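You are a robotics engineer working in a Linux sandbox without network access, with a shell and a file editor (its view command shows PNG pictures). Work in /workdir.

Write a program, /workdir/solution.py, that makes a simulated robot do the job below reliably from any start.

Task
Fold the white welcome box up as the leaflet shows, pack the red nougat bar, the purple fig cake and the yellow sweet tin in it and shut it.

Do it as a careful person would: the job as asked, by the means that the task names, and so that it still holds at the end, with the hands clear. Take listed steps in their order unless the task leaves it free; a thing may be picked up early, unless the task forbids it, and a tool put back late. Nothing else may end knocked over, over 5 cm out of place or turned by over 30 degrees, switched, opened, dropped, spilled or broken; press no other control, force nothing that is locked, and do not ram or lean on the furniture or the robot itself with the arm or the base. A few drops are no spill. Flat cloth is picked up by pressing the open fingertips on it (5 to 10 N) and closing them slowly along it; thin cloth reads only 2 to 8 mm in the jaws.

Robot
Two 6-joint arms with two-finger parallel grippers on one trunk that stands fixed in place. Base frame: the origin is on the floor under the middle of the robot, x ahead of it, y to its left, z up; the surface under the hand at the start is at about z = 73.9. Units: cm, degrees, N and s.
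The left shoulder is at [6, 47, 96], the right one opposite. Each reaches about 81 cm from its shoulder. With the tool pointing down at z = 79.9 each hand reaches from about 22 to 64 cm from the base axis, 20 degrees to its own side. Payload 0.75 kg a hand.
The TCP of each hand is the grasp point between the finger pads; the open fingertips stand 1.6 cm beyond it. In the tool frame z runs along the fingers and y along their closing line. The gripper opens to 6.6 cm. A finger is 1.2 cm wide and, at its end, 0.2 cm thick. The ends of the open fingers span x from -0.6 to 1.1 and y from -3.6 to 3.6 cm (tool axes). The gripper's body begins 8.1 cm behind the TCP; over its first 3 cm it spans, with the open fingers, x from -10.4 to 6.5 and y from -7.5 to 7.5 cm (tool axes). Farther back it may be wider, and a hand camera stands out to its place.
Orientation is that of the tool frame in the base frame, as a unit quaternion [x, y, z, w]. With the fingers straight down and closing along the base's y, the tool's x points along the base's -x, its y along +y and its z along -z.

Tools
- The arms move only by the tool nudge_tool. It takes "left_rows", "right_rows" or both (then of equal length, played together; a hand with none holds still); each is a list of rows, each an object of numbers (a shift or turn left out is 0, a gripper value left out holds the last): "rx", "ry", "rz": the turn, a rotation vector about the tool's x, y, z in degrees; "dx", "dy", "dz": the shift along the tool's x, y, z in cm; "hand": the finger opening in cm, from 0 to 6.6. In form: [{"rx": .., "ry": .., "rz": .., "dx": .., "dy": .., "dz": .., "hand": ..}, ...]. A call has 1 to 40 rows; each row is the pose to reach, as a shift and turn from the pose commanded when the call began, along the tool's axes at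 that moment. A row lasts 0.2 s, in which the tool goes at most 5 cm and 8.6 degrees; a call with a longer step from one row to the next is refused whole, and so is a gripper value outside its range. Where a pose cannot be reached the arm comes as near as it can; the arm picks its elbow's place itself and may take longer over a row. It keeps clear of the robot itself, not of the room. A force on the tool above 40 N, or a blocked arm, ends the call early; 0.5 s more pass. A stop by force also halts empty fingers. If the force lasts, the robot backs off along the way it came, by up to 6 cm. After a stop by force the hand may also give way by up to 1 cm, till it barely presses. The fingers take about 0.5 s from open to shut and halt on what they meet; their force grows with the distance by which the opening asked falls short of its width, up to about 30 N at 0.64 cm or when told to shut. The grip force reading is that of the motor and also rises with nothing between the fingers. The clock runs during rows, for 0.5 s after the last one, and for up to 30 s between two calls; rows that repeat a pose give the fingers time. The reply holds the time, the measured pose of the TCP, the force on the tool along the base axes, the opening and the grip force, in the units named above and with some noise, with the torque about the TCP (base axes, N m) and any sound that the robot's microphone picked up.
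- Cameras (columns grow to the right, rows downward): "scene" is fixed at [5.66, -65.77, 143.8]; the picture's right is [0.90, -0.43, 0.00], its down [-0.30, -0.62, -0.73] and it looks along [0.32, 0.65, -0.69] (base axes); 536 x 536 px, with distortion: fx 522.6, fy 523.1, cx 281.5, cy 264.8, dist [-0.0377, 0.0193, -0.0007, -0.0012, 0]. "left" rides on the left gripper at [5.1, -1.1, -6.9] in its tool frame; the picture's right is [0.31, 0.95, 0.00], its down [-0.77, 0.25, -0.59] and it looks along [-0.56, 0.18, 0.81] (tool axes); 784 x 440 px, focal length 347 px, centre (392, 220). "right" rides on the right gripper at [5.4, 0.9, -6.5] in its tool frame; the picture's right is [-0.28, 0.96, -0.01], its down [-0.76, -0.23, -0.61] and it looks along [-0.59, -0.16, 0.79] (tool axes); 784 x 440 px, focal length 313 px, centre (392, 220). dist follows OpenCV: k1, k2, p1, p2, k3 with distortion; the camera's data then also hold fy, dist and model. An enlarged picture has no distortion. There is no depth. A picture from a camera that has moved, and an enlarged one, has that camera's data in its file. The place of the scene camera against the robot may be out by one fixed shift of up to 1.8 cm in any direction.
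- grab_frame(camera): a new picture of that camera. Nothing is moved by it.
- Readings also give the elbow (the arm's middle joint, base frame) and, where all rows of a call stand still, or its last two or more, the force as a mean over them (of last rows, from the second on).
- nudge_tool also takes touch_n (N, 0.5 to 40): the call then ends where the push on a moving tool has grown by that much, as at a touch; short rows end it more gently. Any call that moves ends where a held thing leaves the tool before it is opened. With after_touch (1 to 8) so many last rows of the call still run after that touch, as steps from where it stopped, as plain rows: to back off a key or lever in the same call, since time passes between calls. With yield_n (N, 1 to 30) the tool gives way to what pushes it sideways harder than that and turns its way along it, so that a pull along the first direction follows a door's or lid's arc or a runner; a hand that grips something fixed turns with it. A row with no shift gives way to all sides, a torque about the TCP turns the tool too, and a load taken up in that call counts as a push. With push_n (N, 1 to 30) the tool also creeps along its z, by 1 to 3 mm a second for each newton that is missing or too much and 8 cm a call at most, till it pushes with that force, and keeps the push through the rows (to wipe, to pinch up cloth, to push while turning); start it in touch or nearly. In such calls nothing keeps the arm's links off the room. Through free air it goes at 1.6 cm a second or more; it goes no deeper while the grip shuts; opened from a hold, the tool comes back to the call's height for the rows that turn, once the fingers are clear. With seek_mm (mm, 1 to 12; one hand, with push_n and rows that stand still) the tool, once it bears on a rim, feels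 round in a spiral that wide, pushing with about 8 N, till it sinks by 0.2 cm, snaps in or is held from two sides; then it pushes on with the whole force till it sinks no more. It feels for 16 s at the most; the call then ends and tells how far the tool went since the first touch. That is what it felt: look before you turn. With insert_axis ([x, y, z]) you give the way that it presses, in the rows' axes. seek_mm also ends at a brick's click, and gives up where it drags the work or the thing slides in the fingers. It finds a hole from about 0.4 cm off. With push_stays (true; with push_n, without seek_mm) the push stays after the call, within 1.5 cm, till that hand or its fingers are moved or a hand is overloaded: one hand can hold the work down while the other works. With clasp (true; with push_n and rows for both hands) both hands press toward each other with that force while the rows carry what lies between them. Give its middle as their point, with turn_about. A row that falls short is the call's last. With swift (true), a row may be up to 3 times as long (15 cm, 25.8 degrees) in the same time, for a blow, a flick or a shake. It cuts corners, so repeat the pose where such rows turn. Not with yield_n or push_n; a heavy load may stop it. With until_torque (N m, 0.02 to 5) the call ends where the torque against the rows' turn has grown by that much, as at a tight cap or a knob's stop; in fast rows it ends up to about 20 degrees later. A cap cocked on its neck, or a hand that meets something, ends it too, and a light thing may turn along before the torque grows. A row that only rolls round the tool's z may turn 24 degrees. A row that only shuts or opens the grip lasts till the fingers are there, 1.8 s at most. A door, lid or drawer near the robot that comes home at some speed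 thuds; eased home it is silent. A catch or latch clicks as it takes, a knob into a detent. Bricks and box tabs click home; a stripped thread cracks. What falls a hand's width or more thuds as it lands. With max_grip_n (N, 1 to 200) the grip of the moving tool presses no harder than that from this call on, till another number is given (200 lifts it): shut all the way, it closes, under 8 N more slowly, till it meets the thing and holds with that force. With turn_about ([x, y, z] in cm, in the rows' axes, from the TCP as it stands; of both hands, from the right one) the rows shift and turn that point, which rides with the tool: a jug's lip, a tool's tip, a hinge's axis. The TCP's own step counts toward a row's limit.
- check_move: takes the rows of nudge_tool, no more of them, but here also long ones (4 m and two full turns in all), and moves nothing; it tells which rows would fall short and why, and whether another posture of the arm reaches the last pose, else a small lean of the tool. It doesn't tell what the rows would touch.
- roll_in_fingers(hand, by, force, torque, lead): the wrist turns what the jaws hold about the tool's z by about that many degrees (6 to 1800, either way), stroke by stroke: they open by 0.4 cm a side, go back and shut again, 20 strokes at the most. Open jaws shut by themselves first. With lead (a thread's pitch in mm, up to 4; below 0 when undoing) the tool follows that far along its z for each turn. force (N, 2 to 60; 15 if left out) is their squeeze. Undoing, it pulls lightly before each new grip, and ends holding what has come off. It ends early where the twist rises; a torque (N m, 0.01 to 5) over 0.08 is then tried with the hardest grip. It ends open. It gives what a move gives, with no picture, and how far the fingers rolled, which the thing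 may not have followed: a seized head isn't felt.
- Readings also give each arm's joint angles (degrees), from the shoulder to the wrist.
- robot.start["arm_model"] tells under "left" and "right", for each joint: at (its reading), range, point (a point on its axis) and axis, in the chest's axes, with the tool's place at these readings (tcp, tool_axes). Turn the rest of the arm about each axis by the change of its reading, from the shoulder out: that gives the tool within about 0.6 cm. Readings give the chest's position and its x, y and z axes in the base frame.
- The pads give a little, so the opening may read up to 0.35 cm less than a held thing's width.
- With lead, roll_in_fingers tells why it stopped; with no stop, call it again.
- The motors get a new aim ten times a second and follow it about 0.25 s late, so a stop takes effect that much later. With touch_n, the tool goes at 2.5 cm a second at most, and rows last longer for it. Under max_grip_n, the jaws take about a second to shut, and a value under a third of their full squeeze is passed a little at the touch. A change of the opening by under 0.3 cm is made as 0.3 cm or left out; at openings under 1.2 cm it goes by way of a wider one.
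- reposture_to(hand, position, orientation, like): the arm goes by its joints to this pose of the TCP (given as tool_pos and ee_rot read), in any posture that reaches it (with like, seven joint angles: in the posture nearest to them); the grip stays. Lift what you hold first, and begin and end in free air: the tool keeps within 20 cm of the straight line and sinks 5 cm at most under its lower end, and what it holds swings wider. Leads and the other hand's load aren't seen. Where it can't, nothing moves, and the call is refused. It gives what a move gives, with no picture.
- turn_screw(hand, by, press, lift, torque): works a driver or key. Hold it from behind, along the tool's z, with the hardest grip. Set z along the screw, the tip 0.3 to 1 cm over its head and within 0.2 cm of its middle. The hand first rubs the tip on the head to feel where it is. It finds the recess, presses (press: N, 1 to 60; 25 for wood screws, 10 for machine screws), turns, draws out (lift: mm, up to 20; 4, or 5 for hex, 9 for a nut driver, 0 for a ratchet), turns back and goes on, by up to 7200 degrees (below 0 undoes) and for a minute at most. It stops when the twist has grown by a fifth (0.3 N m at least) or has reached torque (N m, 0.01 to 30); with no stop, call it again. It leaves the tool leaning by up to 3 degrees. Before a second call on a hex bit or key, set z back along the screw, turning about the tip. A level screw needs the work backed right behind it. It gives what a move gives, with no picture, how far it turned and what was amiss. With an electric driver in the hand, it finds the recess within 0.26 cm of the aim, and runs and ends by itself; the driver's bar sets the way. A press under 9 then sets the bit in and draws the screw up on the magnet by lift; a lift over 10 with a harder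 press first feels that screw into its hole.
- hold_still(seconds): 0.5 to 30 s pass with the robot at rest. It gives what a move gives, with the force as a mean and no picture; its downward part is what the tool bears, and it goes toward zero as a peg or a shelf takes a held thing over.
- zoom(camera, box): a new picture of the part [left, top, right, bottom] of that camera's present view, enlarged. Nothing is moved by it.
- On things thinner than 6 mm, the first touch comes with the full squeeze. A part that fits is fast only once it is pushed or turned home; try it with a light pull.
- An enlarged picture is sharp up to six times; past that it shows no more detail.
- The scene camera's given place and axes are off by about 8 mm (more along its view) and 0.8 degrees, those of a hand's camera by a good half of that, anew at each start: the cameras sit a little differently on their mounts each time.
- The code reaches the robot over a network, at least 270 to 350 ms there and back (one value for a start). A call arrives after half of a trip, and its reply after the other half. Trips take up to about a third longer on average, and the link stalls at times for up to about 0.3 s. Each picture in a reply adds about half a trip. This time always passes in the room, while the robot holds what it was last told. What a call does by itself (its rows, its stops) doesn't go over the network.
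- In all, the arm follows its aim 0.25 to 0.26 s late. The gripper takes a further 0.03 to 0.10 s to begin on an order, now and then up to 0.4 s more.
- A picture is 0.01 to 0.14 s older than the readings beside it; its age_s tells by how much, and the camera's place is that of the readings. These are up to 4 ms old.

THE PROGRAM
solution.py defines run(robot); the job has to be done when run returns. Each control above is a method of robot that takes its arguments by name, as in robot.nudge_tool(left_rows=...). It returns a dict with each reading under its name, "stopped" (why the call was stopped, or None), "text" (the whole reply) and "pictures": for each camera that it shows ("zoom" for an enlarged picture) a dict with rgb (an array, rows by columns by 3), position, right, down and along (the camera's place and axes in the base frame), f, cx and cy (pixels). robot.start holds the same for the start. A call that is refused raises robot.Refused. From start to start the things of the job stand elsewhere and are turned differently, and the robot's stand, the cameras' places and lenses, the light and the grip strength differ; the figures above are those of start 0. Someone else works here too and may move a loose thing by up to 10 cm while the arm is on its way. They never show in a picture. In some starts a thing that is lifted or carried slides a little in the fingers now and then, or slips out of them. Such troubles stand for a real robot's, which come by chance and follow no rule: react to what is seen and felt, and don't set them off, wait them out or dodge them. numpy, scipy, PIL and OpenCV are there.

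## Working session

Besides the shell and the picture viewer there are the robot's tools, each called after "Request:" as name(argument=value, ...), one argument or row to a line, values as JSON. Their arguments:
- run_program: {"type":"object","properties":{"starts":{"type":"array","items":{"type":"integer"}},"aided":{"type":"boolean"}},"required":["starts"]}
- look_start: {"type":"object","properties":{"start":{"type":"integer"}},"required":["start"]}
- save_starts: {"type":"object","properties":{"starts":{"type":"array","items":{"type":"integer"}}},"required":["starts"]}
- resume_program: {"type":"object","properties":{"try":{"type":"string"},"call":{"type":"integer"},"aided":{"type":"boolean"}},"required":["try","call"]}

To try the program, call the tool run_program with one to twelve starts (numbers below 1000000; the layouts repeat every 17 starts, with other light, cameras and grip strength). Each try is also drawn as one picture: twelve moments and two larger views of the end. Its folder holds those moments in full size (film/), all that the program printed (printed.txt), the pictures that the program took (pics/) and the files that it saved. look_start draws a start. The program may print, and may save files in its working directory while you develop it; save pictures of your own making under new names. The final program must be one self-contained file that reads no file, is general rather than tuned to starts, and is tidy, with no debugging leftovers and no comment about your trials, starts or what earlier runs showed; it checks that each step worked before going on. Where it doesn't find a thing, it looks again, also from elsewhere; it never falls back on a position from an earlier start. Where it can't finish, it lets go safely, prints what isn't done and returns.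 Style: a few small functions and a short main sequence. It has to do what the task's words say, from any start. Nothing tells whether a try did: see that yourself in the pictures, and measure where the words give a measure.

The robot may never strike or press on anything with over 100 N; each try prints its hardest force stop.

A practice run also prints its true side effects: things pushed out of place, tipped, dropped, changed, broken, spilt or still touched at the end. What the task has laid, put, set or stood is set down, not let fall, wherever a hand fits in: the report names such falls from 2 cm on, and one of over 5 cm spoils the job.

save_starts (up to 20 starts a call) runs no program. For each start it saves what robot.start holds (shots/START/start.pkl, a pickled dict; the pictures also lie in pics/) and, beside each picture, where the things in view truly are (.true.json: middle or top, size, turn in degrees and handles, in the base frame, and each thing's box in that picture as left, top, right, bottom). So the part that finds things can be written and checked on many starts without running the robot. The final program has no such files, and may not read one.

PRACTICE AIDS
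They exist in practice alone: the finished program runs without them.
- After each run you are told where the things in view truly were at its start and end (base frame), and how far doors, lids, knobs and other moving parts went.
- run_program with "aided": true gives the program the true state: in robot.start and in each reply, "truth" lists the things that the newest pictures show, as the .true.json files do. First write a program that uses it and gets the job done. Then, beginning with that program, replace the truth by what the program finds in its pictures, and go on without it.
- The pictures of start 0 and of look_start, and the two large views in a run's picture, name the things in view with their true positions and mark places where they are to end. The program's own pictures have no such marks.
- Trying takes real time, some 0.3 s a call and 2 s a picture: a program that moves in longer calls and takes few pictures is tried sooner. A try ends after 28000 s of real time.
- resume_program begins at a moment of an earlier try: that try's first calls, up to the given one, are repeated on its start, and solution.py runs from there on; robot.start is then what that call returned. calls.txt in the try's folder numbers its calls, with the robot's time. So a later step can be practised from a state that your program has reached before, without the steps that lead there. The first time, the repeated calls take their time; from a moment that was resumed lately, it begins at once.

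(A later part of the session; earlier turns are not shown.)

Request:
run_program(
  starts=[310,206,320,321,322,323,324,325,326,329,330,331],
  aided=true,
)

```text
start 310: the program ran to its end; ended at 1688 s after 631 calls; force stops 0; side effects: none; picture: runs/088_start310/film.png
truly, at the start (base frame, cm): white welcome box middle [36.8, -10.9, 74.7], turned -161.0 degrees; red nougat bar middle [28.2, 13.5, 75.5], turned -113.0 degrees; white welcome box inside top [36.8, -11.1, 74.9], turned -161.0 degrees; purple fig cake middle [42.7, 16.3, 75.6], turned 82.0 degrees; yellow sweet tin middle [43.0, 25.1, 75.6], turned -114.0 degrees; white welcome box inner wall middle [31.3, 5.1, 74.7], turned to -0.0 degrees (shut 90.0, open 0.0); white welcome box left front ear middle [43.2, 3.2, 74.7], turned to -0.0 degrees (shut 90.0, open 0.0); white welcome box wall top middle [32.2, 2.4, 74.7], turned to -0.0 degrees (shut 90.0, open 0.0); white welcome box front wall middle [33.1, -0.3, 74.7], turned to -0.0 degrees (shut 90.0, open 0.0); white welcome box right side middle [26.6, -14.4, 74.7], turned to -0.0 degrees (shut 90.0, open 0.0); white welcome box right front ear middle [23.0, -3.8, 74.7], turned to -0.0 degrees (shut 90.0, open 0.0); tennis ball middle [66.3, 24.0, 78.3], turned 59.0 degrees; white welcome box right back ear middle [30.2, -25.0, 74.7], turned to 0.0 degrees (shut 90.0, open 0.0); white welcome box back wall middle [40.4, -21.6, 74.7], turned to -0.0 degrees (shut 90.0, open 0.0); white welcome box left side middle [46.9, -7.5, 74.7], turned to -0.0 degrees (shut 90.0, open 0.0); blue trinket dish middle [66.3, 24.0, 75.6], turned -121.0 degrees
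truly, at the end (base frame, cm): white welcome box wall top middle [36.2, 9.5, 79.8], turned to 88.9 degrees (shut 90.0, open 0.0); white welcome box front wall middle [36.2, 9.8, 77.3], turned to 89.4 degrees (shut 90.0, open 0.0); white welcome box inner wall middle [36.2, 9.1, 77.3], turned to 90.3 degrees (shut 90.0, open 0.0); white welcome box lid flap middle [36.2, 8.6, 77.1], turned to 85.1 degrees (shut 90.0, open 0.0); white welcome box lid middle [36.5, 0.4, 79.5], turned to 94.6 degrees (shut 90.0, open 0.0); white welcome box right side middle [28.4, 0.8, 77.3], turned to 90.0 degrees (shut 90.0, open 0.0); white welcome box right lid wing middle [29.2, 0.4, 77.5], turned to 100.0 degrees (shut 90.0, open 0.0); white welcome box left lid wing middle [44.0, 0.9, 77.5], turned to 95.9 degrees (shut 90.0, open 0.0); white welcome box left side middle [44.7, 1.4, 77.3], turned to 89.7 degrees (shut 90.0, open 0.0); white welcome box back wall middle [36.8, -7.6, 77.3], turned to 87.7 degrees (shut 90.0, open 0.0); tennis ball middle [66.3, 24.0, 78.3], turned 59.0 degrees; blue trinket dish middle [66.3, 24.0, 75.6], turned -121.0 degrees; box leaflet middle [74.2, -10.8, 87.8], turned -100.0 degrees
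truly, parts that move: white welcome box inner wall turns from 90 (shut) to 0 (open) degrees: -0 at the start, -0 to 100.2 on the way, 90.3 at the end; white welcome box left front ear turns from 90 (shut) to 0 (open) degrees: -0 at the start, -12.4 to 157.9 on the way, 89.6 at the end; white welcome box wall top turns from 90 (shut) to 0 (open) degrees: -0 at the start, -0.1 to 97.5 on the way, 88.9 at the end; white welcome box front wall turns from 90 (shut) to 0 (open) degrees: -0 at the start, -0 to 90.6 on the way, 89.4 at the end; white welcome box right side turns from 90 (shut) to 0 (open) degrees: -0 at the start, -0 to 139.7 on the way, 90 at the end; white welcome box right front ear turns from 90 (shut) to 0 (open) degrees: -0 at the start, -11.9 to 162.3 on the way, 89.6 at the end; white welcome box right back ear turns from 90 (shut) to 0 (open) degrees: 0 at the start, -13.2 to 146 on the way, 89.5 at the end; white welcome box back wall turns from 90 (shut) to 0 (open) degrees: -0 at the start, -9.1 to 90.5 on the way, 87.7 at the end

start 206: the program ran to its end; ended at 1738 s after 655 calls; force stops 0; side effects: none; picture: runs/088_start206/film.png
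truly, at the start (base frame, cm): white welcome box middle [43.4, -11.7, 74.6], turned 155.0 degrees; red nougat bar middle [33.3, 12.5, 75.4], turned -111.0 degrees; white welcome box inside top [43.3, -11.8, 74.7], turned 155.0 degrees; purple fig cake middle [47.6, 21.5, 75.4], turned 66.0 degrees; yellow sweet tin middle [40.0, 11.4, 75.4], turned 51.0 degrees; white welcome box right back ear middle [29.0, -17.3, 74.6], turned to 0.0 degrees (shut 90.0, open 0.0); white welcome box right side middle [33.7, -7.2, 74.6], turned to -0.0 degrees (shut 90.0, open 0.0); white welcome box back wall middle [38.7, -21.8, 74.6], turned to -0.0 degrees (shut 90.0, open 0.0); white welcome box right lid wing middle [25.3, -27.8, 74.6], turned to 0.0 degrees (shut 90.0, open 0.0); white welcome box right front ear middle [38.4, 3.1, 74.6], turned to -0.0 degrees (shut 90.0, open 0.0); white welcome box lid middle [34.2, -31.6, 74.6], turned to 0.0 degrees (shut 90.0, open 0.0); white welcome box front wall middle [48.1, -1.5, 74.6], turned to -0.0 degrees (shut 90.0, open 0.0); white welcome box left back ear middle [48.4, -26.3, 74.6], turned to 0.0 degrees (shut 90.0, open 0.0); white welcome box left side middle [53.1, -16.1, 74.6], turned to -0.0 degrees (shut 90.0, open 0.0); white welcome box wall top middle [49.3, 1.2, 74.6], turned to -0.0 degrees (shut 90.0, open 0.0); white welcome box left lid wing middle [42.8, -35.9, 74.6], turned to 0.0 degrees (shut 90.0, open 0.0)
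truly, at the end (base frame, cm): white welcome box middle [36.4, 1.9, 74.6], turned -178.0 degrees; white welcome box wall top middle [36.1, 10.3, 79.7], turned to 86.4 degrees (shut 90.0, open 0.0); white welcome box front wall middle [36.1, 10.6, 77.1], turned to 89.4 degrees (shut 90.0, open 0.0); white welcome box inner wall middle [36.1, 9.9, 77.2], turned to 92.7 degrees (shut 90.0, open 0.0); white welcome box lid middle [36.4, 1.2, 79.3], turned to 94.6 degrees (shut 90.0, open 0.0); white welcome box right side middle [28.2, 1.7, 77.1], turned to 89.9 degrees (shut 90.0, open 0.0); white welcome box right lid wing middle [28.9, 1.2, 77.3], turned to 94.9 degrees (shut 90.0, open 0.0); white welcome box left lid wing middle [43.9, 1.7, 77.4], turned to 95.2 degrees (shut 90.0, open 0.0); white welcome box left side middle [44.5, 2.2, 77.1], turned to 89.7 degrees (shut 90.0, open 0.0); white welcome box back wall middle [36.7, -6.8, 77.1], turned to 87.7 degrees (shut 90.0, open 0.0); tennis ball middle [65.9, 9.4, 78.1], turned 84.0 degrees; blue trinket dish middle [65.9, 9.4, 75.4], turned -96.0 degrees
truly, parts that move: white welcome box right back ear turns from 90 (shut) to 0 (open) degrees: 0 at the start, -13.3 to 157.8 on the way, 89.5 at the end; white welcome box right side turns from 90 (shut) to 0 (open) degrees: -0 at the start, -0 to 140.9 on the way, 89.9 at the end; white welcome box back wall turns from 90 (shut) to 0 (open) degrees: -0 at the start, -9.7 to 90.5 on the way, 87.7 at the end; white welcome box right lid wing turns from 90 (shut) to 0 (open) degrees: 0 at the start, 0 to 172 on the way, 94.9 at the end; white welcome box right front ear turns from 90 (shut) to 0 (open) degrees: -0 at the start, -11.8 to 162.2 on the way,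 89.6 at the end; white welcome box lid turns from 90 (shut) to 0 (open) degrees: 0 at the start, -6.1 to 94.7 on the way, 94.6 at the end; white welcome box front wall turns from 90 (shut) to 0 (open) degrees: -0 at the start, -0.1 to 90.6 on the way, 89.4 at the end; white welcome box left back ear turns from 90 (shut) to 0 (open) degrees: 0 at the start, -12.3 to 168.4 on the way, 89.5 at the end

start 320: the program ran to its end; ended at 1559 s after 600 calls; force stops 0; side effects: none; picture: runs/088_start320/film.png
truly, at the start (base frame, cm): white welcome box middle [41.1, -13.3, 74.0], turned 177.0 degrees; red nougat bar middle [31.3, 13.0, 74.8], turned -54.0 degrees; white welcome box inside top [41.1, -13.5, 74.2], turned 177.0 degrees; purple fig cake middle [41.3, 27.6, 74.9], turned -84.0 degrees; yellow sweet tin middle [38.0, 14.4, 74.9], turned -48.0 degrees; white welcome box right front ear middle [31.0, -1.5, 74.0], turned to -0.0 degrees (shut 90.0, open 0.0); white welcome box right side middle [30.4, -12.8, 74.0], turned to -0.0 degrees (shut 90.0, open 0.0); white welcome box front wall middle [41.7, -2.1, 74.0], turned to -0.0 degrees (shut 90.0, open 0.0); white welcome box wall top middle [41.9, 0.8, 74.0], turned to -0.0 degrees (shut 90.0, open 0.0); white welcome box inner wall middle [42.0, 3.6, 74.0], turned to -0.0 degrees (shut 90.0, open 0.0); tennis ball middle [58.7, 14.5, 77.6], turned 79.0 degrees; white welcome box right back ear middle [29.9, -23.9, 74.0], turned to 0.0 degrees (shut 90.0, open 0.0); white welcome box left front ear middle [52.4, -2.6, 74.0], turned to -0.0 degrees (shut 90.0, open 0.0); white welcome box left side middle [51.8, -13.9, 74.0], turned to -0.0 degrees (shut 90.0, open 0.0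); white welcome box back wall middle [40.6, -24.5, 74.0], turned to -0.0 degrees (shut 90.0, open 0.0); blue trinket dish middle [58.7, 14.5, 74.9], turned -101.0 degrees
truly, at the end (base frame, cm): white welcome box wall top middle [36.0, 11.0, 79.2], turned to 87.0 degrees (shut 90.0, open 0.0); white welcome box front wall middle [36.0, 11.3, 76.6], turned to 89.4 degrees (shut 90.0, open 0.0); white welcome box inner wall middle [36.0, 10.6, 76.7], turned to 92.2 degrees (shut 90.0, open 0.0); white welcome box lid flap middle [36.0, 10.2, 76.4], turned to 85.1 degrees (shut 90.0, open 0.0); white welcome box lid middle [36.3, 2.0, 78.8], turned to 94.6 degrees (shut 90.0, open 0.0); white welcome box right side middle [28.1, 2.4, 76.6], turned to 89.6 degrees (shut 90.0, open 0.0); white welcome box right lid wing middle [28.8, 1.9, 76.8], turned to 95.5 degrees (shut 90.0, open 0.0); white welcome box left lid wing middle [43.8, 2.5, 76.8], turned to 94.4 degrees (shut 90.0, open 0.0); white welcome box left side middle [44.4, 3.0, 76.6], turned to 89.6 degrees (shut 90.0, open 0.0); tennis ball middle [58.7, 14.5, 77.6], turned 79.0 degrees; white welcome box back wall middle [36.6, -6.1, 76.6], turned to 87.7 degrees (shut 90.0, open 0.0); blue trinket dish middle [58.7, 14.5, 74.9], turned -101.0 degrees
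truly, parts that move: white welcome box right front ear turns from 90 (shut) to 0 (open) degrees: -0 at the start, -8.3 to 161.1 on the way, 89.6 at the end; white welcome box right side turns from 90 (shut) to 0 (open) degrees: -0 at the start, -0.2 to 138.6 on the way, 89.6 at the end; white welcome box front wall turns from 90 (shut) to 0 (open) degrees: -0 at the start, -0.1 to 90.6 on the way, 89.4 at the end; white welcome box wall top turns from 90 (shut) to 0 (open) degrees: -0 at the start, -0 to 97.4 on the way, 87 at the end; white welcome box inner wall turns from 90 (shut) to 0 (open) degrees: -0 at the start, -0 to 104.8 on the way, 92.2 at the end; white welcome box right back ear turns from 90 (shut) to 0 (open) degrees: 0 at the start, -7.3 to 160.3 on the way, 89.5 at the end; white welcome box left front ear turns from 90 (shut) to 0 (open) degrees: -0 at the start, -2.1 to 161.4 on the way, 89.6 at the end; white welcome box left side turns from 90 (shut) to 0 (open) degrees: -0 at the start, -0.1 to 135.7 on the way, 89.6 at the end

start 321: the program ran to its end; ended at 1682 s after 632 calls; force stops 0; side effects: none; picture: runs/088_start321/film.png
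truly, at the start (base frame, cm): white welcome box middle [37.6, -12.7, 74.4], turned 165.0 degrees; red nougat bar middle [30.0, 9.6, 75.2], turned -117.0 degrees; white welcome box inside top [37.5, -12.8, 74.5], turned 165.0 degrees; purple fig cake middle [37.6, 25.2, 75.2], turned 17.0 degrees; yellow sweet tin middle [42.6, 13.4, 75.2], turned -154.0 degrees; white welcome box right side middle [27.2, -9.9, 74.4], turned to -0.0 degrees (shut 90.0, open 0.0); white welcome box back wall middle [34.7, -23.5, 74.4], turned to 0.0 degrees (shut 90.0, open 0.0); white welcome box right back ear middle [24.4, -20.7, 74.4], turned to 0.0 degrees (shut 90.0, open 0.0); white welcome box front wall middle [40.5, -1.8, 74.4], turned to -0.0 degrees (shut 90.0, open 0.0); white welcome box right front ear middle [30.1, 1.0, 74.4], turned to -0.0 degrees (shut 90.0, open 0.0); white welcome box left side middle [47.9, -15.4, 74.4], turned to -0.0 degrees (shut 90.0, open 0.0); white welcome box wall top middle [41.2, 1.0, 74.4], turned to -0.0 degrees (shut 90.0, open 0.0); white welcome box left back ear middle [45.0, -26.2, 74.4], turned to 0.0 degrees (shut 90.0, open 0.0); white welcome box inner wall middle [41.9, 3.7, 74.4], turned to 0.0 degrees (shut 90.0, open 0.0); white welcome box left front ear middle [50.8, -4.5, 74.4], turned to -0.0 degrees (shut 90.0, open 0.0); white welcome box lid middle [31.9, -33.8, 74.4], turned to 0.0 degrees (shut 90.0, open 0.0)
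truly, at the end (base frame, cm): white welcome box wall top middle [35.8, 10.5, 79.5], turned to 87.0 degrees (shut 90.0, open 0.0); white welcome box front wall middle [35.7, 10.8, 77.0], turned to 89.4 degrees (shut 90.0, open 0.0); white welcome box inner wall middle [35.8, 10.1, 77.0], turned to 92.2 degrees (shut 90.0, open 0.0); white welcome box lid middle [36.2, 1.4, 79.2], turned to 94.6 degrees (shut 90.0, open 0.0); white welcome box right side middle [28.0, 1.7, 77.0], turned to 90.3 degrees (shut 90.0, open 0.0); white welcome box right lid wing middle [28.6, 1.3, 77.2], turned to 94.4 degrees (shut 90.0, open 0.0); white welcome box left lid wing middle [43.7, 2.0, 77.2], turned to 94.8 degrees (shut 90.0, open 0.0); white welcome box left side middle [44.3, 2.5, 77.0], turned to 89.7 degrees (shut 90.0, open 0.0); tennis ball middle [57.1, 21.0, 77.9], turned 131.0 degrees; blue trinket dish middle [57.1, 21.0, 75.2], turned -49.0 degrees; white welcome box back wall middle [36.6, -6.6, 77.0], turned to 87.7 degrees (shut 90.0, open 0.0); box leaflet middle [67.3, -30.9, 87.5], turned -105.0 degrees
truly, parts that move: white welcome box right side turns from 90 (shut) to 0 (open) degrees: -0 at the start, -0 to 142.8 on the way, 90.3 at the end; white welcome box back wall turns from 90 (shut) to 0 (open) degrees: 0 at the start, -10.4 to 90.5 on the way, 87.7 at the end; white welcome box right back ear turns from 90 (shut) to 0 (open) degrees: 0 at the start, -18.7 to 159.2 on the way, 89.5 at the end; white welcome box front wall turns from 90 (shut) to 0 (open) degrees: -0 at the start, -0 to 90.9 on the way, 89.4 at the end; white welcome box right front ear turns from 90 (shut) to 0 (open) degrees: -0 at the start, -17 to 160 on the way, 89.6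 at the end; white welcome box left side turns from 90 (shut) to 0 (open) degrees: -0 at the start, -0.1 to 139.8 on the way, 89.7 at the end; white welcome box wall top turns from 90 (shut) to 0 (open) degrees: -0 at the start, -0 to 96.6 on the way, 87 at the end; white welcome box left back ear turns from 90 (shut) to 0 (open) degrees: 0 at the start, -10.9 to 158.8 on the way, 89.5 at the end

start 322: the program ran to its end; ended at 543 s after 221 calls; force stops 1, the hardest at 40 N; side effects: gift right back ear is still touched; gift back is still touched; picture: runs/088_start322/film.png
truly, at the start (base frame, cm): white welcome box middle [31.9, -10.8, 75.0], turned -179.0 degrees; red nougat bar middle [56.6, 4.9, 75.8], turned 102.0 degrees; white welcome box inside top [31.9, -11.0, 75.1], turned -179.0 degrees; purple fig cake middle [45.5, 15.8, 75.8], turned 77.0 degrees; yellow sweet tin middle [33.0, 29.1, 75.8], turned -43.0 degrees; white welcome box left side middle [42.6, -10.7, 75.0], turned to -0.0 degrees (shut 90.0, open 0.0); white welcome box front wall middle [31.8, 0.4, 75.0], turned to -0.0 degrees (shut 90.0, open 0.0); white welcome box back wall middle [32.1, -22.1, 75.0], turned to -0.0 degrees (shut 90.0, open 0.0); white welcome box wall top middle [31.7, 3.3, 75.0], turned to -0.0 degrees (shut 90.0, open 0.0); white welcome box left front ear middle [42.5, 0.5, 75.0], turned to -0.0 degrees (shut 90.0, open 0.0); white welcome box left back ear middle [42.8, -21.9, 75.0], turned to 0.0 degrees (shut 90.0, open 0.0); white welcome box right back ear middle [21.4, -22.2, 75.0], turned to 0.0 degrees (shut 90.0, open 0.0); white welcome box inner wall middle [31.7, 6.1, 75.0], turned to -0.0 degrees (shut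 90.0, open 0.0); white welcome box lid middle [32.2, -32.8, 75.0], turned to 0.0 degrees (shut 90.0, open 0.0); white welcome box left lid wing middle [41.9, -33.0, 75.0], turned to 0.0 degrees (shut 90.0, open 0.0); white welcome box right lid wing middle [22.5, -33.2, 75.0], turned to 0.0 degrees (shut 90.0, open 0.0)
truly, at the end (base frame, cm): white welcome box middle [40.2, -20.6, 94.7], turned 179.0 degrees; white welcome box right back ear middle [29.6, -31.3, 96.6], turned to 19.0 degrees (shut 90.0, open 0.0); white welcome box right side middle [29.6, -20.4, 94.6], turned to 17.0 degrees (shut 90.0, open 0.0); white welcome box back wall middle [40.0, -31.8, 95.6], turned to -5.6 degrees (shut 90.0, open 0.0); white welcome box right lid wing middle [30.2, -42.7, 94.8], turned to 0.1 degrees (shut 90.0, open 0.0); white welcome box lid middle [39.8, -42.5, 95.5], turned to -0.8 degrees (shut 90.0, open 0.0); white welcome box left back ear middle [48.4, -31.6, 99.0], turned to 5.8 degrees (shut 90.0, open 0.0); white welcome box right front ear middle [29.9, -9.2, 93.5], turned to 0.9 degrees (shut 90.0, open 0.0); white welcome box left side middle [48.9, -20.5, 97.9], turned to 72.9 degrees (shut 90.0, open 0.0); white welcome box left lid wing middle [49.5, -43.0, 96.3], turned to 0.1 degrees (shut 90.0, open 0.0); white welcome box lid flap middle [39.7, -52.7, 95.4], turned to 0.0 degrees (shut 90.0, open 0.0); white welcome box front wall middle [40.5, -9.5, 93.6], turned to 0.0 degrees (shut 90.0, open 0.0); white welcome box wall top middle [40.6, -6.6, 93.3], turned to 0.5 degrees (shut 90.0, open 0.0); white welcome box left front ear middle [49.2, -9.3, 96.7], turned to -0.5 degrees (shut 90.0, open 0.0); white welcome box inner wall middle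 [40.6, -3.8, 93.0], turned to -0.1 degrees (shut 90.0, open 0.0); box leaflet middle [67.9, -23.4, 88.1], turned -92.0 degrees
truly, parts that move: white welcome box left side turns from 90 (shut) to 0 (open) degrees: -0 at the start, -0.1 to 137.3 on the way, 72.9 at the end; white welcome box front wall turns from 90 (shut) to 0 (open) degrees: -0 at the start, -0 to 1.1 on the way, 0 at the end; white welcome box back wall turns from 90 (shut) to 0 (open) degrees: -0 at the start, -5.6 to 5 on the way, -5.6 at the end; white welcome box wall top turns from 90 (shut) to 0 (open) degrees: -0 at the start, -0 to 0.7 on the way, 0.5 at the end; white welcome box left front ear turns from 90 (shut) to 0 (open) degrees: -0 at the start, -5.2 to -0 on the way, -0.5 at the end; white welcome box left back ear turns from 90 (shut) to 0 (open) degrees: 0 at the start, -4.9 to 52.5 on the way, 5.8 at the end; white welcome box right back ear turns from 90 (shut) to 0 (open) degrees: 0 at the start, 0 to 49 on the way, 19 at the end; white welcome box inner wall turns from 90 (shut) to 0 (open) degrees: -0 at the start, -0.1 to -0 on the way, -0.1 at the end

start 323: the program ran to its end; ended at 1718 s after 643 calls; force stops 1, the hardest at 40 N; side effects: none; picture: runs/088_start323/film.png
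truly, at the start (base frame, cm): white welcome box middle [29.3, -5.9, 73.6], turned 151.0 degrees; red nougat bar middle [33.3, 34.6, 74.4], turned -46.0 degrees; purple fig cake middle [49.8, 8.0, 74.5], turned -93.0 degrees; yellow sweet tin middle [39.7, 20.4, 74.5], turned 60.0 degrees; white welcome box left side middle [38.7, -11.1, 73.6], turned to -0.0 degrees (shut 90.0, open 0.0); white welcome box front wall middle [34.7, 3.9, 73.6], turned to -0.0 degrees (shut 90.0, open 0.0); white welcome box left front ear middle [44.1, -1.2, 73.6], turned to -0.0 degrees (shut 90.0, open 0.0); white welcome box wall top middle [36.1, 6.5, 73.6], turned to -0.0 degrees (shut 90.0, open 0.0); tennis ball middle [57.2, 23.2, 77.2], turned 145.0 degrees; white welcome box inner wall middle [37.5, 8.9, 73.6], turned to -0.0 degrees (shut 90.0, open 0.0); white welcome box back wall middle [23.9, -15.8, 73.6], turned to -0.0 degrees (shut 90.0, open 0.0); blue trinket dish middle [57.2, 23.2, 74.5], turned -35.0 degrees; white welcome box right front ear middle [25.3, 9.1, 73.6], turned to -0.0 degrees (shut 90.0, open 0.0); white welcome box left back ear middle [33.3, -20.9, 73.6], turned to 0.0 degrees (shut 90.0, open 0.0); white welcome box lid middle [18.7, -25.1, 73.6], turned to 0.0 degrees (shut 90.0, open 0.0); white welcome box left lid wing middle [27.1, -30.1, 73.6], turned to 0.0 degrees (shut 90.0, open 0.0)
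truly, at the end (base frame, cm): white welcome box middle [36.3, 1.7, 73.6], turned -179.0 degrees; white welcome box wall top middle [36.2, 10.0, 78.8], turned to 85.9 degrees (shut 90.0, open 0.0); white welcome box front wall middle [36.2, 10.3, 76.2], turned to 89.5 degrees (shut 90.0, open 0.0); white welcome box inner wall middle [36.2, 9.6, 76.3], turned to 93.3 degrees (shut 90.0, open 0.0); white welcome box lid middle [36.4, 0.9, 78.4], turned to 94.6 degrees (shut 90.0, open 0.0); white welcome box right side middle [28.2, 1.5, 76.2], turned to 89.6 degrees (shut 90.0, open 0.0); white welcome box right lid wing middle [28.8, 1.0, 76.4], turned to 95.0 degrees (shut 90.0, open 0.0); white welcome box left lid wing middle [43.8, 1.3, 76.4], turned to 96.5 degrees (shut 90.0, open 0.0); white welcome box left side middle [44.5, 1.8, 76.2], turned to 89.7 degrees (shut 90.0, open 0.0); tennis ball middle [57.2, 23.2, 77.2], turned 145.0 degrees; blue trinket dish middle [57.2, 23.2, 74.5], turned -35.0 degrees; white welcome box back wall middle [36.5, -7.1, 76.2], turned to 87.7 degrees (shut 90.0, open 0.0); box leaflet middle [64.1, -22.2, 86.7], turned -98.0 degrees
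truly, parts that move: white welcome box left side turns from 90 (shut) to 0 (open) degrees: -0 at the start, -0 to 136.5 on the way, 89.7 at the end; white welcome box front wall turns from 90 (shut) to 0 (open) degrees: -0 at the start, -0 to 90.6 on the way, 89.5 at the end; white welcome box left front ear turns from 90 (shut) to 0 (open) degrees: -0 at the start, -3.1 to 163 on the way, 89.6 at the end; white welcome box wall top turns from 90 (shut) to 0 (open) degrees: -0 at the start, -0.1 to 97.5 on the way, 85.9 at the end; white welcome box inner wall turns from 90 (shut) to 0 (open) degrees: -0 at the start, -0 to 106.7 on the way, 93.3 at the end; white welcome box back wall turns from 90 (shut) to 0 (open) degrees: -0 at the start, -9.1 to 90.5 on the way, 87.7 at the end; white welcome box right front ear turns from 90 (shut) to 0 (open) degrees: -0 at the start, -11.4 to 160.5 on the way, 89.6 at the end; white welcome box left back ear turns from 90 (shut) to 0 (open) degrees: 0 at the start, -2.8 to 163.1 on the way, 89.6 at the end

start 324: the program ran to its end; ended at 632 s after 262 calls; force stops 2, the hardest at 40 N; side effects: gift is still touched; picture: runs/088_start324/film.png
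truly, at the start (base frame, cm): white welcome box middle [40.7, -24.0, 74.2], turned 162.0 degrees; red nougat bar middle [38.0, 25.9, 75.0], turned -131.0 degrees; white welcome box inside top [40.7, -24.1, 74.3], turned 162.0 degrees; purple fig cake middle [44.0, 9.7, 75.0], turned 175.0 degrees; yellow sweet tin middle [32.3, 7.5, 75.0], turned 10.0 degrees; white welcome box back wall middle [37.3, -34.7, 74.2], turned to -0.0 degrees (shut 90.0, open 0.0); white welcome box left side middle [50.9, -27.2, 74.2], turned to -0.0 degrees (shut 90.0, open 0.0); white welcome box left back ear middle [47.5, -37.9, 74.2], turned to 0.0 degrees (shut 90.0, open 0.0); white welcome box right side middle [30.5, -20.8, 74.2], turned to -0.0 degrees (shut 90.0, open 0.0); white welcome box right back ear middle [27.1, -31.4, 74.2], turned to 0.0 degrees (shut 90.0, open 0.0); white welcome box front wall middle [44.1, -13.3, 74.2], turned to -0.0 degrees (shut 90.0, open 0.0); white welcome box left front ear middle [54.3, -16.5, 74.2], turned to -0.0 degrees (shut 90.0, open 0.0); white welcome box lid middle [34.1, -44.9, 74.2], turned to 0.0 degrees (shut 90.0, open 0.0); white welcome box right front ear middle [33.9, -10.0, 74.2], turned to -0.0 degrees (shut 90.0, open 0.0); white welcome box left lid wing middle [43.2, -48.1, 74.2], turned to 0.0 degrees (shut 90.0, open 0.0); white welcome box wall top middle [45.0, -10.5, 74.2], turned to -0.0 degrees (shut 90.0, open 0.0)
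truly, at the end (base frame, cm): white welcome box middle [34.9, -25.3, 100.1], turned 180.0 degrees; red nougat bar middle [30.7, 31.6, 75.0], turned -121.0 degrees; purple fig cake middle [39.4, 30.6, 75.0], turned 179.0 degrees; yellow sweet tin middle [39.6, 39.1, 75.0], turned 53.0 degrees; white welcome box right back ear middle [28.5, -36.2, 93.3], turned to 24.0 degrees (shut 90.0, open 0.0); white welcome box right side middle [28.8, -25.2, 92.1], turned to 49.7 degrees (shut 90.0, open 0.0); white welcome box back wall middle [34.9, -36.5, 100.1], turned to -1.9 degrees (shut 90.0, open 0.0); white welcome box left back ear middle [36.3, -36.5, 109.0], turned to 3.6 degrees (shut 90.0, open 0.0); white welcome box left side middle [36.5, -25.3, 109.1], turned to 75.5 degrees (shut 90.0, open 0.0); white welcome box right lid wing middle [31.0, -47.5, 91.2], turned to 0.2 degrees (shut 90.0, open 0.0); white welcome box right front ear middle [28.9, -14.0, 92.2], turned to 0.9 degrees (shut 90.0, open 0.0); white welcome box lid middle [35.2, -47.2, 99.9], turned to -0.9 degrees (shut 90.0, open 0.0); white welcome box front wall middle [34.9, -14.0, 100.1], turned to -0.1 degrees (shut 90.0, open 0.0); white welcome box wall top middle [35.0, -11.2, 100.1], turned to 0.7 degrees (shut 90.0, open 0.0); white welcome box left front ear middle [36.6, -14.0, 109.1], turned to -0.5 degrees (shut 90.0, open 0.0); white welcome box left lid wing middle [39.5, -47.5, 108.6], turned to 0.1 degrees (shut 90.0, open 0.0)
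truly, parts that move: white welcome box back wall turns from 90 (shut) to 0 (open) degrees: -0 at the start, -1.9 to 4.8 on the way, -1.9 at the end; white welcome box left side turns from 90 (shut) to 0 (open) degrees: -0 at the start, -0.1 to 138.9 on the way, 75.5 at the end; white welcome box left back ear turns from 90 (shut) to 0 (open) degrees: 0 at the start, -7.5 to 53.7 on the way, 3.6 at the end; white welcome box right side turns from 90 (shut) to 0 (open) degrees: -0 at the start, -0 to 90.5 on the way, 49.7 at the end; white welcome box right back ear turns from 90 (shut) to 0 (open) degrees: 0 at the start, 0 to 53 on the way, 24 at the end; white welcome box front wall turns from 90 (shut) to 0 (open) degrees: -0 at the start, -0.1 to 1 on the way, -0.1 at the end; white welcome box left front ear turns from 90 (shut) to 0 (open) degrees: -0 at the start, -7 to -0 on the way, -0.5 at the end; white welcome box lid turns from 90 (shut) to 0 (open) degrees: 0 at the start, -0.9 to 0.1 on the way, -0.9 at the end

start 325: the program ran to its end; ended at 1766 s after 680 calls; force stops 0; side effects: none; picture: runs/088_start325/film.png
truly, at the start (base frame, cm): white welcome box middle [43.4, -11.7, 73.8], turned 155.0 degrees; red nougat bar middle [33.3, 12.5, 74.6], turned -111.0 degrees; white welcome box inside top [43.3, -11.8, 74.0], turned 155.0 degrees; purple fig cake middle [47.6, 21.5, 74.7], turned 66.0 degrees; yellow sweet tin middle [40.0, 11.4, 74.7], turned 51.0 degrees; white welcome box back wall middle [38.7, -21.8, 73.8], turned to -0.0 degrees (shut 90.0, open 0.0); white welcome box right side middle [33.7, -7.2, 73.8], turned to -0.0 degrees (shut 90.0, open 0.0); white welcome box right back ear middle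 [29.0, -17.3, 73.8], turned to 0.0 degrees (shut 90.0, open 0.0); white welcome box left side middle [53.1, -16.1, 73.8], turned to -0.0 degrees (shut 90.0, open 0.0); white welcome box left back ear middle [48.4, -26.3, 73.8], turned to 0.0 degrees (shut 90.0, open 0.0); white welcome box front wall middle [48.1, -1.5, 73.8], turned to -0.0 degrees (shut 90.0, open 0.0); white welcome box lid middle [34.2, -31.6, 73.8], turned to 0.0 degrees (shut 90.0, open 0.0); white welcome box right front ear middle [38.4, 3.1, 73.8], turned to -0.0 degrees (shut 90.0, open 0.0); white welcome box right lid wing middle [25.3, -27.8, 73.8], turned to 0.0 degrees (shut 90.0, open 0.0); white welcome box wall top middle [49.3, 1.2, 73.8], turned to -0.0 degrees (shut 90.0, open 0.0); white welcome box left front ear middle [57.8, -5.9, 73.8], turned to -0.0 degrees (shut 90.0, open 0.0)
truly, at the end (base frame, cm): white welcome box wall top middle [35.5, 10.2, 79.0], turned to 86.1 degrees (shut 90.0, open 0.0); white welcome box front wall middle [35.5, 10.5, 76.4], turned to 89.5 degrees (shut 90.0, open 0.0); white welcome box inner wall middle [35.5, 9.8, 76.5], turned to 93.1 degrees (shut 90.0, open 0.0); white welcome box lid flap middle [35.6, 9.3, 76.2], turned to 85.1 degrees (shut 90.0, open 0.0); white welcome box lid middle [36.0, 1.1, 78.6], turned to 94.6 degrees (shut 90.0, open 0.0); white welcome box right side middle [27.8, 1.4, 76.4], turned to 89.8 degrees (shut 90.0, open 0.0); white welcome box right lid wing middle [28.4, 1.0, 76.6], turned to 94.9 degrees (shut 90.0, open 0.0); white welcome box left lid wing middle [43.5, 1.7, 76.6], turned to 95.1 degrees (shut 90.0, open 0.0); white welcome box left side middle [44.1, 2.2, 76.4], turned to 89.7 degrees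 (shut 90.0, open 0.0); white welcome box back wall middle [36.3, -6.9, 76.4], turned to 87.7 degrees (shut 90.0, open 0.0); tennis ball middle [65.9, 9.4, 77.4], turned 84.0 degrees; blue trinket dish middle [65.9, 9.4, 74.7], turned -96.0 degrees
truly, parts that move: white welcome box back wall turns from 90 (shut) to 0 (open) degrees: -0 at the start, -9.6 to 90.5 on the way, 87.7 at the end; white welcome box right side turns from 90 (shut) to 0 (open) degrees: -0 at the start, -0 to 134.9 on the way, 89.8 at the end; white welcome box right back ear turns from 90 (shut) to 0 (open) degrees: 0 at the start, -2.2 to 165.9 on the way, 89.5 at the end; white welcome box left side turns from 90 (shut) to 0 (open) degrees: -0 at the start, -0 to 141.1 on the way, 89.7 at the end; white welcome box left back ear turns from 90 (shut) to 0 (open) degrees: 0 at the start, -9.7 to 160.4 on the way, 89.5 at the end; white welcome box front wall turns from 90 (shut) to 0 (open) degrees: -0 at the start, -0 to 90.6 on the way, 89.5 at the end; white welcome box lid turns from 90 (shut) to 0 (open) degrees: 0 at the start, -6.2 to 94.6 on the way, 94.6 at the end; white welcome box right front ear turns from 90 (shut) to 0 (open) degrees: -0 at the start, -2.6 to 160.8 on the way, 89.6 at the end

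start 326: the program ran to its end; ended at 1779 s after 677 calls; force stops 0; side effects: none; picture: runs/088_start326/film.png
truly, at the start (base frame, cm): white welcome box middle [31.2, -18.4, 74.0], turned 170.0 degrees; red nougat bar middle [22.5, 12.9, 74.8], turned 67.0 degrees; white welcome box inside top [31.2, -18.6, 74.1], turned 170.0 degrees; purple fig cake middle [37.6, 10.1, 74.8], turned 109.0 degrees; yellow sweet tin middle [40.5, 21.8, 74.8], turned 32.0 degrees; tennis ball middle [50.6, 12.6, 77.5], turned 104.0 degrees; white welcome box inner wall middle [34.2, -1.7, 74.0], turned to -0.0 degrees (shut 90.0, open 0.0); white welcome box left side middle [41.7, -20.3, 74.0], turned to -0.0 degrees (shut 90.0, open 0.0); white welcome box wall top middle [33.7, -4.5, 74.0], turned to -0.0 degrees (shut 90.0, open 0.0); white welcome box left front ear middle [43.7, -9.3, 74.0], turned to -0.0 degrees (shut 90.0, open 0.0); white welcome box front wall middle [33.2, -7.4, 74.0], turned to -0.0 degrees (shut 90.0, open 0.0); blue trinket dish middle [50.6, 12.6, 74.8], turned -76.0 degrees; white welcome box left back ear middle [39.7, -31.3, 74.0], turned to 0.0 degrees (shut 90.0, open 0.0); white welcome box back wall middle [29.2, -29.4, 74.0], turned to -0.0 degrees (shut 90.0, open 0.0); box leaflet middle [59.2, -30.4, 87.1], turned -93.0 degrees; white welcome box right front ear middle [22.7, -5.4, 74.0], turned to -0.0 degrees (shut 90.0, open 0.0)
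truly, at the end (base frame, cm): white welcome box wall top middle [35.7, 10.5, 79.1], turned to 86.6 degrees (shut 90.0, open 0.0); white welcome box front wall middle [35.7, 10.8, 76.6], turned to 89.4 degrees (shut 90.0, open 0.0); white welcome box inner wall middle [35.7, 10.1, 76.6], turned to 92.6 degrees (shut 90.0, open 0.0); white welcome box lid flap middle [35.8, 9.6, 76.3], turned to 85.1 degrees (shut 90.0, open 0.0); white welcome box lid middle [36.0, 1.4, 78.8], turned to 94.6 degrees (shut 90.0, open 0.0); white welcome box right side middle [27.8, 1.9, 76.6], turned to 89.7 degrees (shut 90.0, open 0.0); white welcome box right lid wing middle [28.5, 1.4, 76.8], turned to 94.9 degrees (shut 90.0, open 0.0); tennis ball middle [50.6, 12.6, 77.5], turned 104.0 degrees; box leaflet middle [59.2, -30.4, 87.1], turned -93.0 degrees; white welcome box left lid wing middle [43.5, 1.9, 76.8], turned to 95.2 degrees (shut 90.0, open 0.0); white welcome box left side middle [44.2, 2.4, 76.6], turned to 89.7 degrees (shut 90.0, open 0.0); blue trinket dish middle [50.6, 12.6, 74.8], turned -76.0 degrees; white welcome box back wall middle [36.3, -6.6, 76.6], turned to 87.7 degrees (shut 90.0, open 0.0)
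truly, parts that move: white welcome box inner wall turns from 90 (shut) to 0 (open) degrees: -0 at the start, -0 to 101.1 on the way, 92.6 at the end; white welcome box left side turns from 90 (shut) to 0 (open) degrees: -0 at the start, -0.1 to 140.8 on the way, 89.7 at the end; white welcome box wall top turns from 90 (shut) to 0 (open) degrees: -0 at the start, -0.1 to 97.3 on the way, 86.6 at the end; white welcome box left front ear turns from 90 (shut) to 0 (open) degrees: -0 at the start, -12.3 to 163.1 on the way, 89.6 at the end; white welcome box front wall turns from 90 (shut) to 0 (open) degrees: -0 at the start, -0 to 90.6 on the way, 89.4 at the end; white welcome box left back ear turns from 90 (shut) to 0 (open) degrees: 0 at the start, -13.9 to 159.9 on the way, 89.6 at the end; white welcome box back wall turns from 90 (shut) to 0 (open) degrees: -0 at the start, -9.8 to 90.5 on the way, 87.7 at the end; white welcome box right front ear turns from 90 (shut) to 0 (open) degrees: -0 at the start, -9.9 to 162.3 on the way, 89.6 at the end

start 329: the program ran to its end; ended at 1775 s after 656 calls; force stops 0; side effects: none; picture: runs/088_start329/film.png
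truly, at the start (base frame, cm): white welcome box middle [47.4, -17.8, 73.3], turned 167.0 degrees; red nougat bar middle [59.3, 13.1, 74.1], turned 81.0 degrees; white welcome box inside top [47.4, -18.0, 73.5], turned 167.0 degrees; purple fig cake middle [49.2, 17.0, 74.2], turned -20.0 degrees; yellow sweet tin middle [35.1, 7.5, 74.2], turned 32.0 degrees; white welcome box right front ear middle [39.5, -4.4, 73.3], turned to -0.0 degrees (shut 90.0, open 0.0); white welcome box right side middle [37.0, -15.4, 73.3], turned to -0.0 degrees (shut 90.0, open 0.0); white welcome box inner wall middle [51.2, -1.3, 73.3], turned to -0.0 degrees (shut 90.0, open 0.0); white welcome box right back ear middle [34.4, -26.3, 73.3], turned to 0.0 degrees (shut 90.0, open 0.0); white welcome box wall top middle [50.6, -4.1, 73.3], turned to -0.0 degrees (shut 90.0, open 0.0); white welcome box front wall middle [49.9, -6.9, 73.3], turned to -0.0 degrees (shut 90.0, open 0.0); white welcome box back wall middle [44.9, -28.7, 73.3], turned to -0.0 degrees (shut 90.0, open 0.0); white welcome box right lid wing middle [32.9, -37.3, 73.3], turned to 0.0 degrees (shut 90.0, open 0.0); white welcome box lid middle [42.4, -39.2, 73.3], turned to 0.0 degrees (shut 90.0, open 0.0); white welcome box left side middle [57.8, -20.2, 73.3], turned to -0.0 degrees (shut 90.0, open 0.0); white welcome box left front ear middle [60.4, -9.3, 73.3], turned to -0.0 degrees (shut 90.0, open 0.0)
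truly, at the end (base frame, cm): white welcome box wall top middle [35.9, 9.8, 78.5], turned to 85.5 degrees (shut 90.0, open 0.0); white welcome box front wall middle [35.9, 10.2, 75.9], turned to 89.5 degrees (shut 90.0, open 0.0); white welcome box inner wall middle [35.9, 9.5, 76.0], turned to 93.6 degrees (shut 90.0, open 0.0); white welcome box lid middle [36.4, 0.8, 78.1], turned to 94.6 degrees (shut 90.0, open 0.0); white welcome box right side middle [28.2, 1.1, 75.9], turned to 90.7 degrees (shut 90.0, open 0.0); white welcome box right lid wing middle [28.8, 0.6, 76.1], turned to 94.9 degrees (shut 90.0, open 0.0); white welcome box left lid wing middle [43.9, 1.4, 76.1], turned to 95.4 degrees (shut 90.0, open 0.0); white welcome box left side middle [44.5, 1.9, 75.9], turned to 89.7 degrees (shut 90.0, open 0.0); white welcome box back wall middle [36.8, -7.3, 75.9], turned to 87.7 degrees (shut 90.0, open 0.0); tennis ball middle [71.4, 15.7, 76.9], turned 97.0 degrees; blue trinket dish middle [71.4, 15.7, 74.2], turned -83.0 degrees
truly, parts that move: white welcome box right front ear turns from 90 (shut) to 0 (open) degrees: -0 at the start, -12.9 to 156.1 on the way, 89.6 at the end; white welcome box right side turns from 90 (shut) to 0 (open) degrees: -0 at the start, -0 to 141.6 on the way, 90.7 at the end; white welcome box inner wall turns from 90 (shut) to 0 (open) degrees: -0 at the start, -0 to 100.7 on the way, 93.6 at the end; white welcome box right back ear turns from 90 (shut) to 0 (open) degrees: 0 at the start, -14.6 to 163.4 on the way, 89.5 at the end; white welcome box wall top turns from 90 (shut) to 0 (open) degrees: -0 at the start, -0.1 to 97 on the way, 85.5 at the end; white welcome box front wall turns from 90 (shut) to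 0 (open) degrees: -0 at the start, -0 to 90.6 on the way, 89.5 at the end; white welcome box back wall turns from 90 (shut) to 0 (open) degrees: -0 at the start, -9.6 to 90.5 on the way, 87.7 at the end; white welcome box right lid wing turns from 90 (shut) to 0 (open) degrees: 0 at the start, 0 to 172 on the way, 94.9 at the end

start 330: the program ran to its end; ended at 1663 s after 625 calls; force stops 0; side effects: none; picture: runs/088_start330/film.png
truly, at the start (base frame, cm): white welcome box middle [34.7, -16.9, 75.1], turned -158.0 degrees; red nougat bar middle [26.5, 24.7, 75.9], turned -54.0 degrees; white welcome box inside top [34.8, -17.1, 75.3], turned -158.0 degrees; purple fig cake middle [46.5, 24.4, 76.0], turned 109.0 degrees; yellow sweet tin middle [42.1, 12.3, 76.0], turned 78.0 degrees; white welcome box front wall middle [30.6, -6.5, 75.1], turned to -0.0 degrees (shut 90.0, open 0.0); white welcome box wall top middle [29.5, -3.8, 75.1], turned to -0.0 degrees (shut 90.0, open 0.0); white welcome box inner wall middle [28.5, -1.2, 75.1], turned to -0.0 degrees (shut 90.0, open 0.0); white welcome box right front ear middle [20.6, -10.4, 75.1], turned to -0.0 degrees (shut 90.0, open 0.0); white welcome box left front ear middle [40.5, -2.5, 75.1], turned to -0.0 degrees (shut 90.0, open 0.0); white welcome box right side middle [24.8, -20.9, 75.1], turned to 0.0 degrees (shut 90.0, open 0.0); tennis ball middle [62.9, 21.1, 78.7], turned 116.0 degrees; white welcome box left side middle [44.7, -13.0, 75.1], turned to -0.0 degrees (shut 90.0, open 0.0); blue trinket dish middle [62.9, 21.1, 76.0], turned -64.0 degrees; white welcome box back wall middle [38.9, -27.4, 75.1], turned to -0.0 degrees (shut 90.0, open 0.0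); white welcome box right back ear middle [28.9, -31.3, 75.1], turned to 0.0 degrees (shut 90.0, open 0.0)
truly, at the end (base frame, cm): white welcome box middle [36.9, 2.2, 75.1], turned -177.0 degrees; white welcome box wall top middle [36.5, 10.6, 80.3], turned to 86.2 degrees (shut 90.0, open 0.0); white welcome box front wall middle [36.4, 10.9, 77.7], turned to 89.4 degrees (shut 90.0, open 0.0); white welcome box inner wall middle [36.5, 10.2, 77.8], turned to 93.0 degrees (shut 90.0, open 0.0); white welcome box lid middle [36.9, 1.5, 79.9], turned to 94.6 degrees (shut 90.0, open 0.0); white welcome box right side middle [28.7, 1.9, 77.7], turned to 89.9 degrees (shut 90.0, open 0.0); white welcome box right lid wing middle [29.3, 1.4, 77.9], turned to 94.0 degrees (shut 90.0, open 0.0); white welcome box left lid wing middle [44.4, 2.1, 77.9], turned to 95.0 degrees (shut 90.0, open 0.0); white welcome box left side middle [45.0, 2.6, 77.7], turned to 89.6 degrees (shut 90.0, open 0.0); white welcome box back wall middle [37.3, -6.5, 77.7], turned to 87.7 degrees (shut 90.0, open 0.0); tennis ball middle [62.9, 21.1, 78.7], turned 116.0 degrees; blue trinket dish middle [62.9, 21.1, 76.0], turned -64.0 degrees; box leaflet middle [72.8, -15.0, 88.3], turned -80.0 degrees
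truly, parts that move: white welcome box front wall turns from 90 (shut) to 0 (open) degrees: -0 at the start, -0 to 90.8 on the way, 89.4 at the end; white welcome box wall top turns from 90 (shut) to 0 (open) degrees: -0 at the start, -0.1 to 95.7 on the way, 86.2 at the end; white welcome box inner wall turns from 90 (shut) to 0 (open) degrees: -0 at the start, -0 to 99.7 on the way, 93 at the end; white welcome box right front ear turns from 90 (shut) to 0 (open) degrees: -0 at the start, -6.4 to 162.7 on the way, 89.6 at the end; white welcome box left front ear turns from 90 (shut) to 0 (open) degrees: -0 at the start, -3.8 to 163.7 on the way, 89.6 at the end; white welcome box right side turns from 90 (shut) to 0 (open) degrees: 0 at the start, 0 to 137 on the way, 89.9 at the end; white welcome box left side turns from 90 (shut) to 0 (open) degrees: -0 at the start, -0.1 to 136.5 on the way, 89.6 at the end; white welcome box back wall turns from 90 (shut) to 0 (open) degrees: -0 at the start, -9.5 to 90.5 on the way, 87.7 at the end

start 331: the program ran to its end; ended at 1709 s after 646 calls; force stops 0; side effects: none; picture: runs/088_start331/film.png
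truly, at the start (base frame, cm): white welcome box middle [42.2, -15.2, 74.7], turned 146.0 degrees; red nougat bar middle [35.0, 7.5, 75.5], turned 68.0 degrees; white welcome box inside top [42.1, -15.3, 74.9], turned 146.0 degrees; purple fig cake middle [44.7, 17.9, 75.6], turned 172.0 degrees; yellow sweet tin middle [44.7, 10.7, 75.6], turned -64.0 degrees; white welcome box right back ear middle [27.1, -18.4, 74.7], turned to 0.0 degrees (shut 90.0, open 0.0); white welcome box right side middle [33.4, -9.1, 74.7], turned to 0.0 degrees (shut 90.0, open 0.0); white welcome box back wall middle [35.9, -24.5, 74.7], turned to -0.0 degrees (shut 90.0, open 0.0); white welcome box right front ear middle [39.7, 0.1, 74.7], turned to -0.0 degrees (shut 90.0, open 0.0); white welcome box right lid wing middle [21.7, -28.1, 74.7], turned to 0.0 degrees (shut 90.0, open 0.0); white welcome box lid middle [29.8, -33.3, 74.7], turned to 0.0 degrees (shut 90.0, open 0.0); white welcome box front wall middle [48.6, -5.9, 74.7], turned to -0.0 degrees (shut 90.0, open 0.0); white welcome box left back ear middle [44.7, -30.5, 74.7], turned to 0.0 degrees (shut 90.0, open 0.0); white welcome box left side middle [51.1, -21.3, 74.7], turned to -0.0 degrees (shut 90.0, open 0.0); white welcome box wall top middle [50.2, -3.5, 74.7], turned to -0.0 degrees (shut 90.0, open 0.0); white welcome box inner wall middle [51.8, -1.2, 74.7], turned to -0.0 degrees (shut 90.0, open 0.0)
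truly, at the end (base frame, cm): white welcome box wall top middle [35.7, 10.5, 79.9], turned to 86.6 degrees (shut 90.0, open 0.0); white welcome box front wall middle [35.7, 10.8, 77.3], turned to 89.4 degrees (shut 90.0, open 0.0); white welcome box inner wall middle [35.7, 10.1, 77.4], turned to 92.6 degrees (shut 90.0, open 0.0); white welcome box lid middle [36.1, 1.4, 79.5], turned to 94.6 degrees (shut 90.0, open 0.0); white welcome box right side middle [27.9, 1.8, 77.3], turned to 89.8 degrees (shut 90.0, open 0.0); white welcome box right lid wing middle [28.6, 1.3, 77.5], turned to 95.3 degrees (shut 90.0, open 0.0); white welcome box left lid wing middle [43.6, 2.0, 77.5], turned to 95.4 degrees (shut 90.0, open 0.0); white welcome box left side middle [44.2, 2.4, 77.3], turned to 89.6 degrees (shut 90.0, open 0.0); white welcome box back wall middle [36.4, -6.6, 77.3], turned to 87.7 degrees (shut 90.0, open 0.0); tennis ball middle [64.0, 20.6, 78.3], turned 125.0 degrees; blue trinket dish middle [64.0, 20.6, 75.6], turned -55.0 degrees; box leaflet middle [77.7, -19.3, 87.9], turned -96.0 degrees
truly, parts that move: white welcome box right back ear turns from 90 (shut) to 0 (open) degrees: 0 at the start, -14.6 to 151.6 on the way, 89.5 at the end; white welcome box right side turns from 90 (shut) to 0 (open) degrees: 0 at the start, 0 to 139.9 on the way, 89.8 at the end; white welcome box back wall turns from 90 (shut) to 0 (open) degrees: -0 at the start, -9.9 to 90.5 on the way, 87.7 at the end; white welcome box right front ear turns from 90 (shut) to 0 (open) degrees: -0 at the start, -12.6 to 154.5 on the way, 89.6 at the end; white welcome box right lid wing turns from 90 (shut) to 0 (open) degrees: 0 at the start, 0 to 172 on the way, 95.3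 at the end; white welcome box lid turns from 90 (shut) to 0 (open) degrees: 0 at the start, -6.4 to 94.6 on the way, 94.6 at the end; white welcome box front wall turns from 90 (shut) to 0 (open) degrees: -0 at the start, -0 to 90.6 on the way, 89.4 at the end; white welcome box left back ear turns from 90 (shut) to 0 (open) degrees: 0 at the start, -6.4 to 162.1 on the way, 89.6 at the end
```

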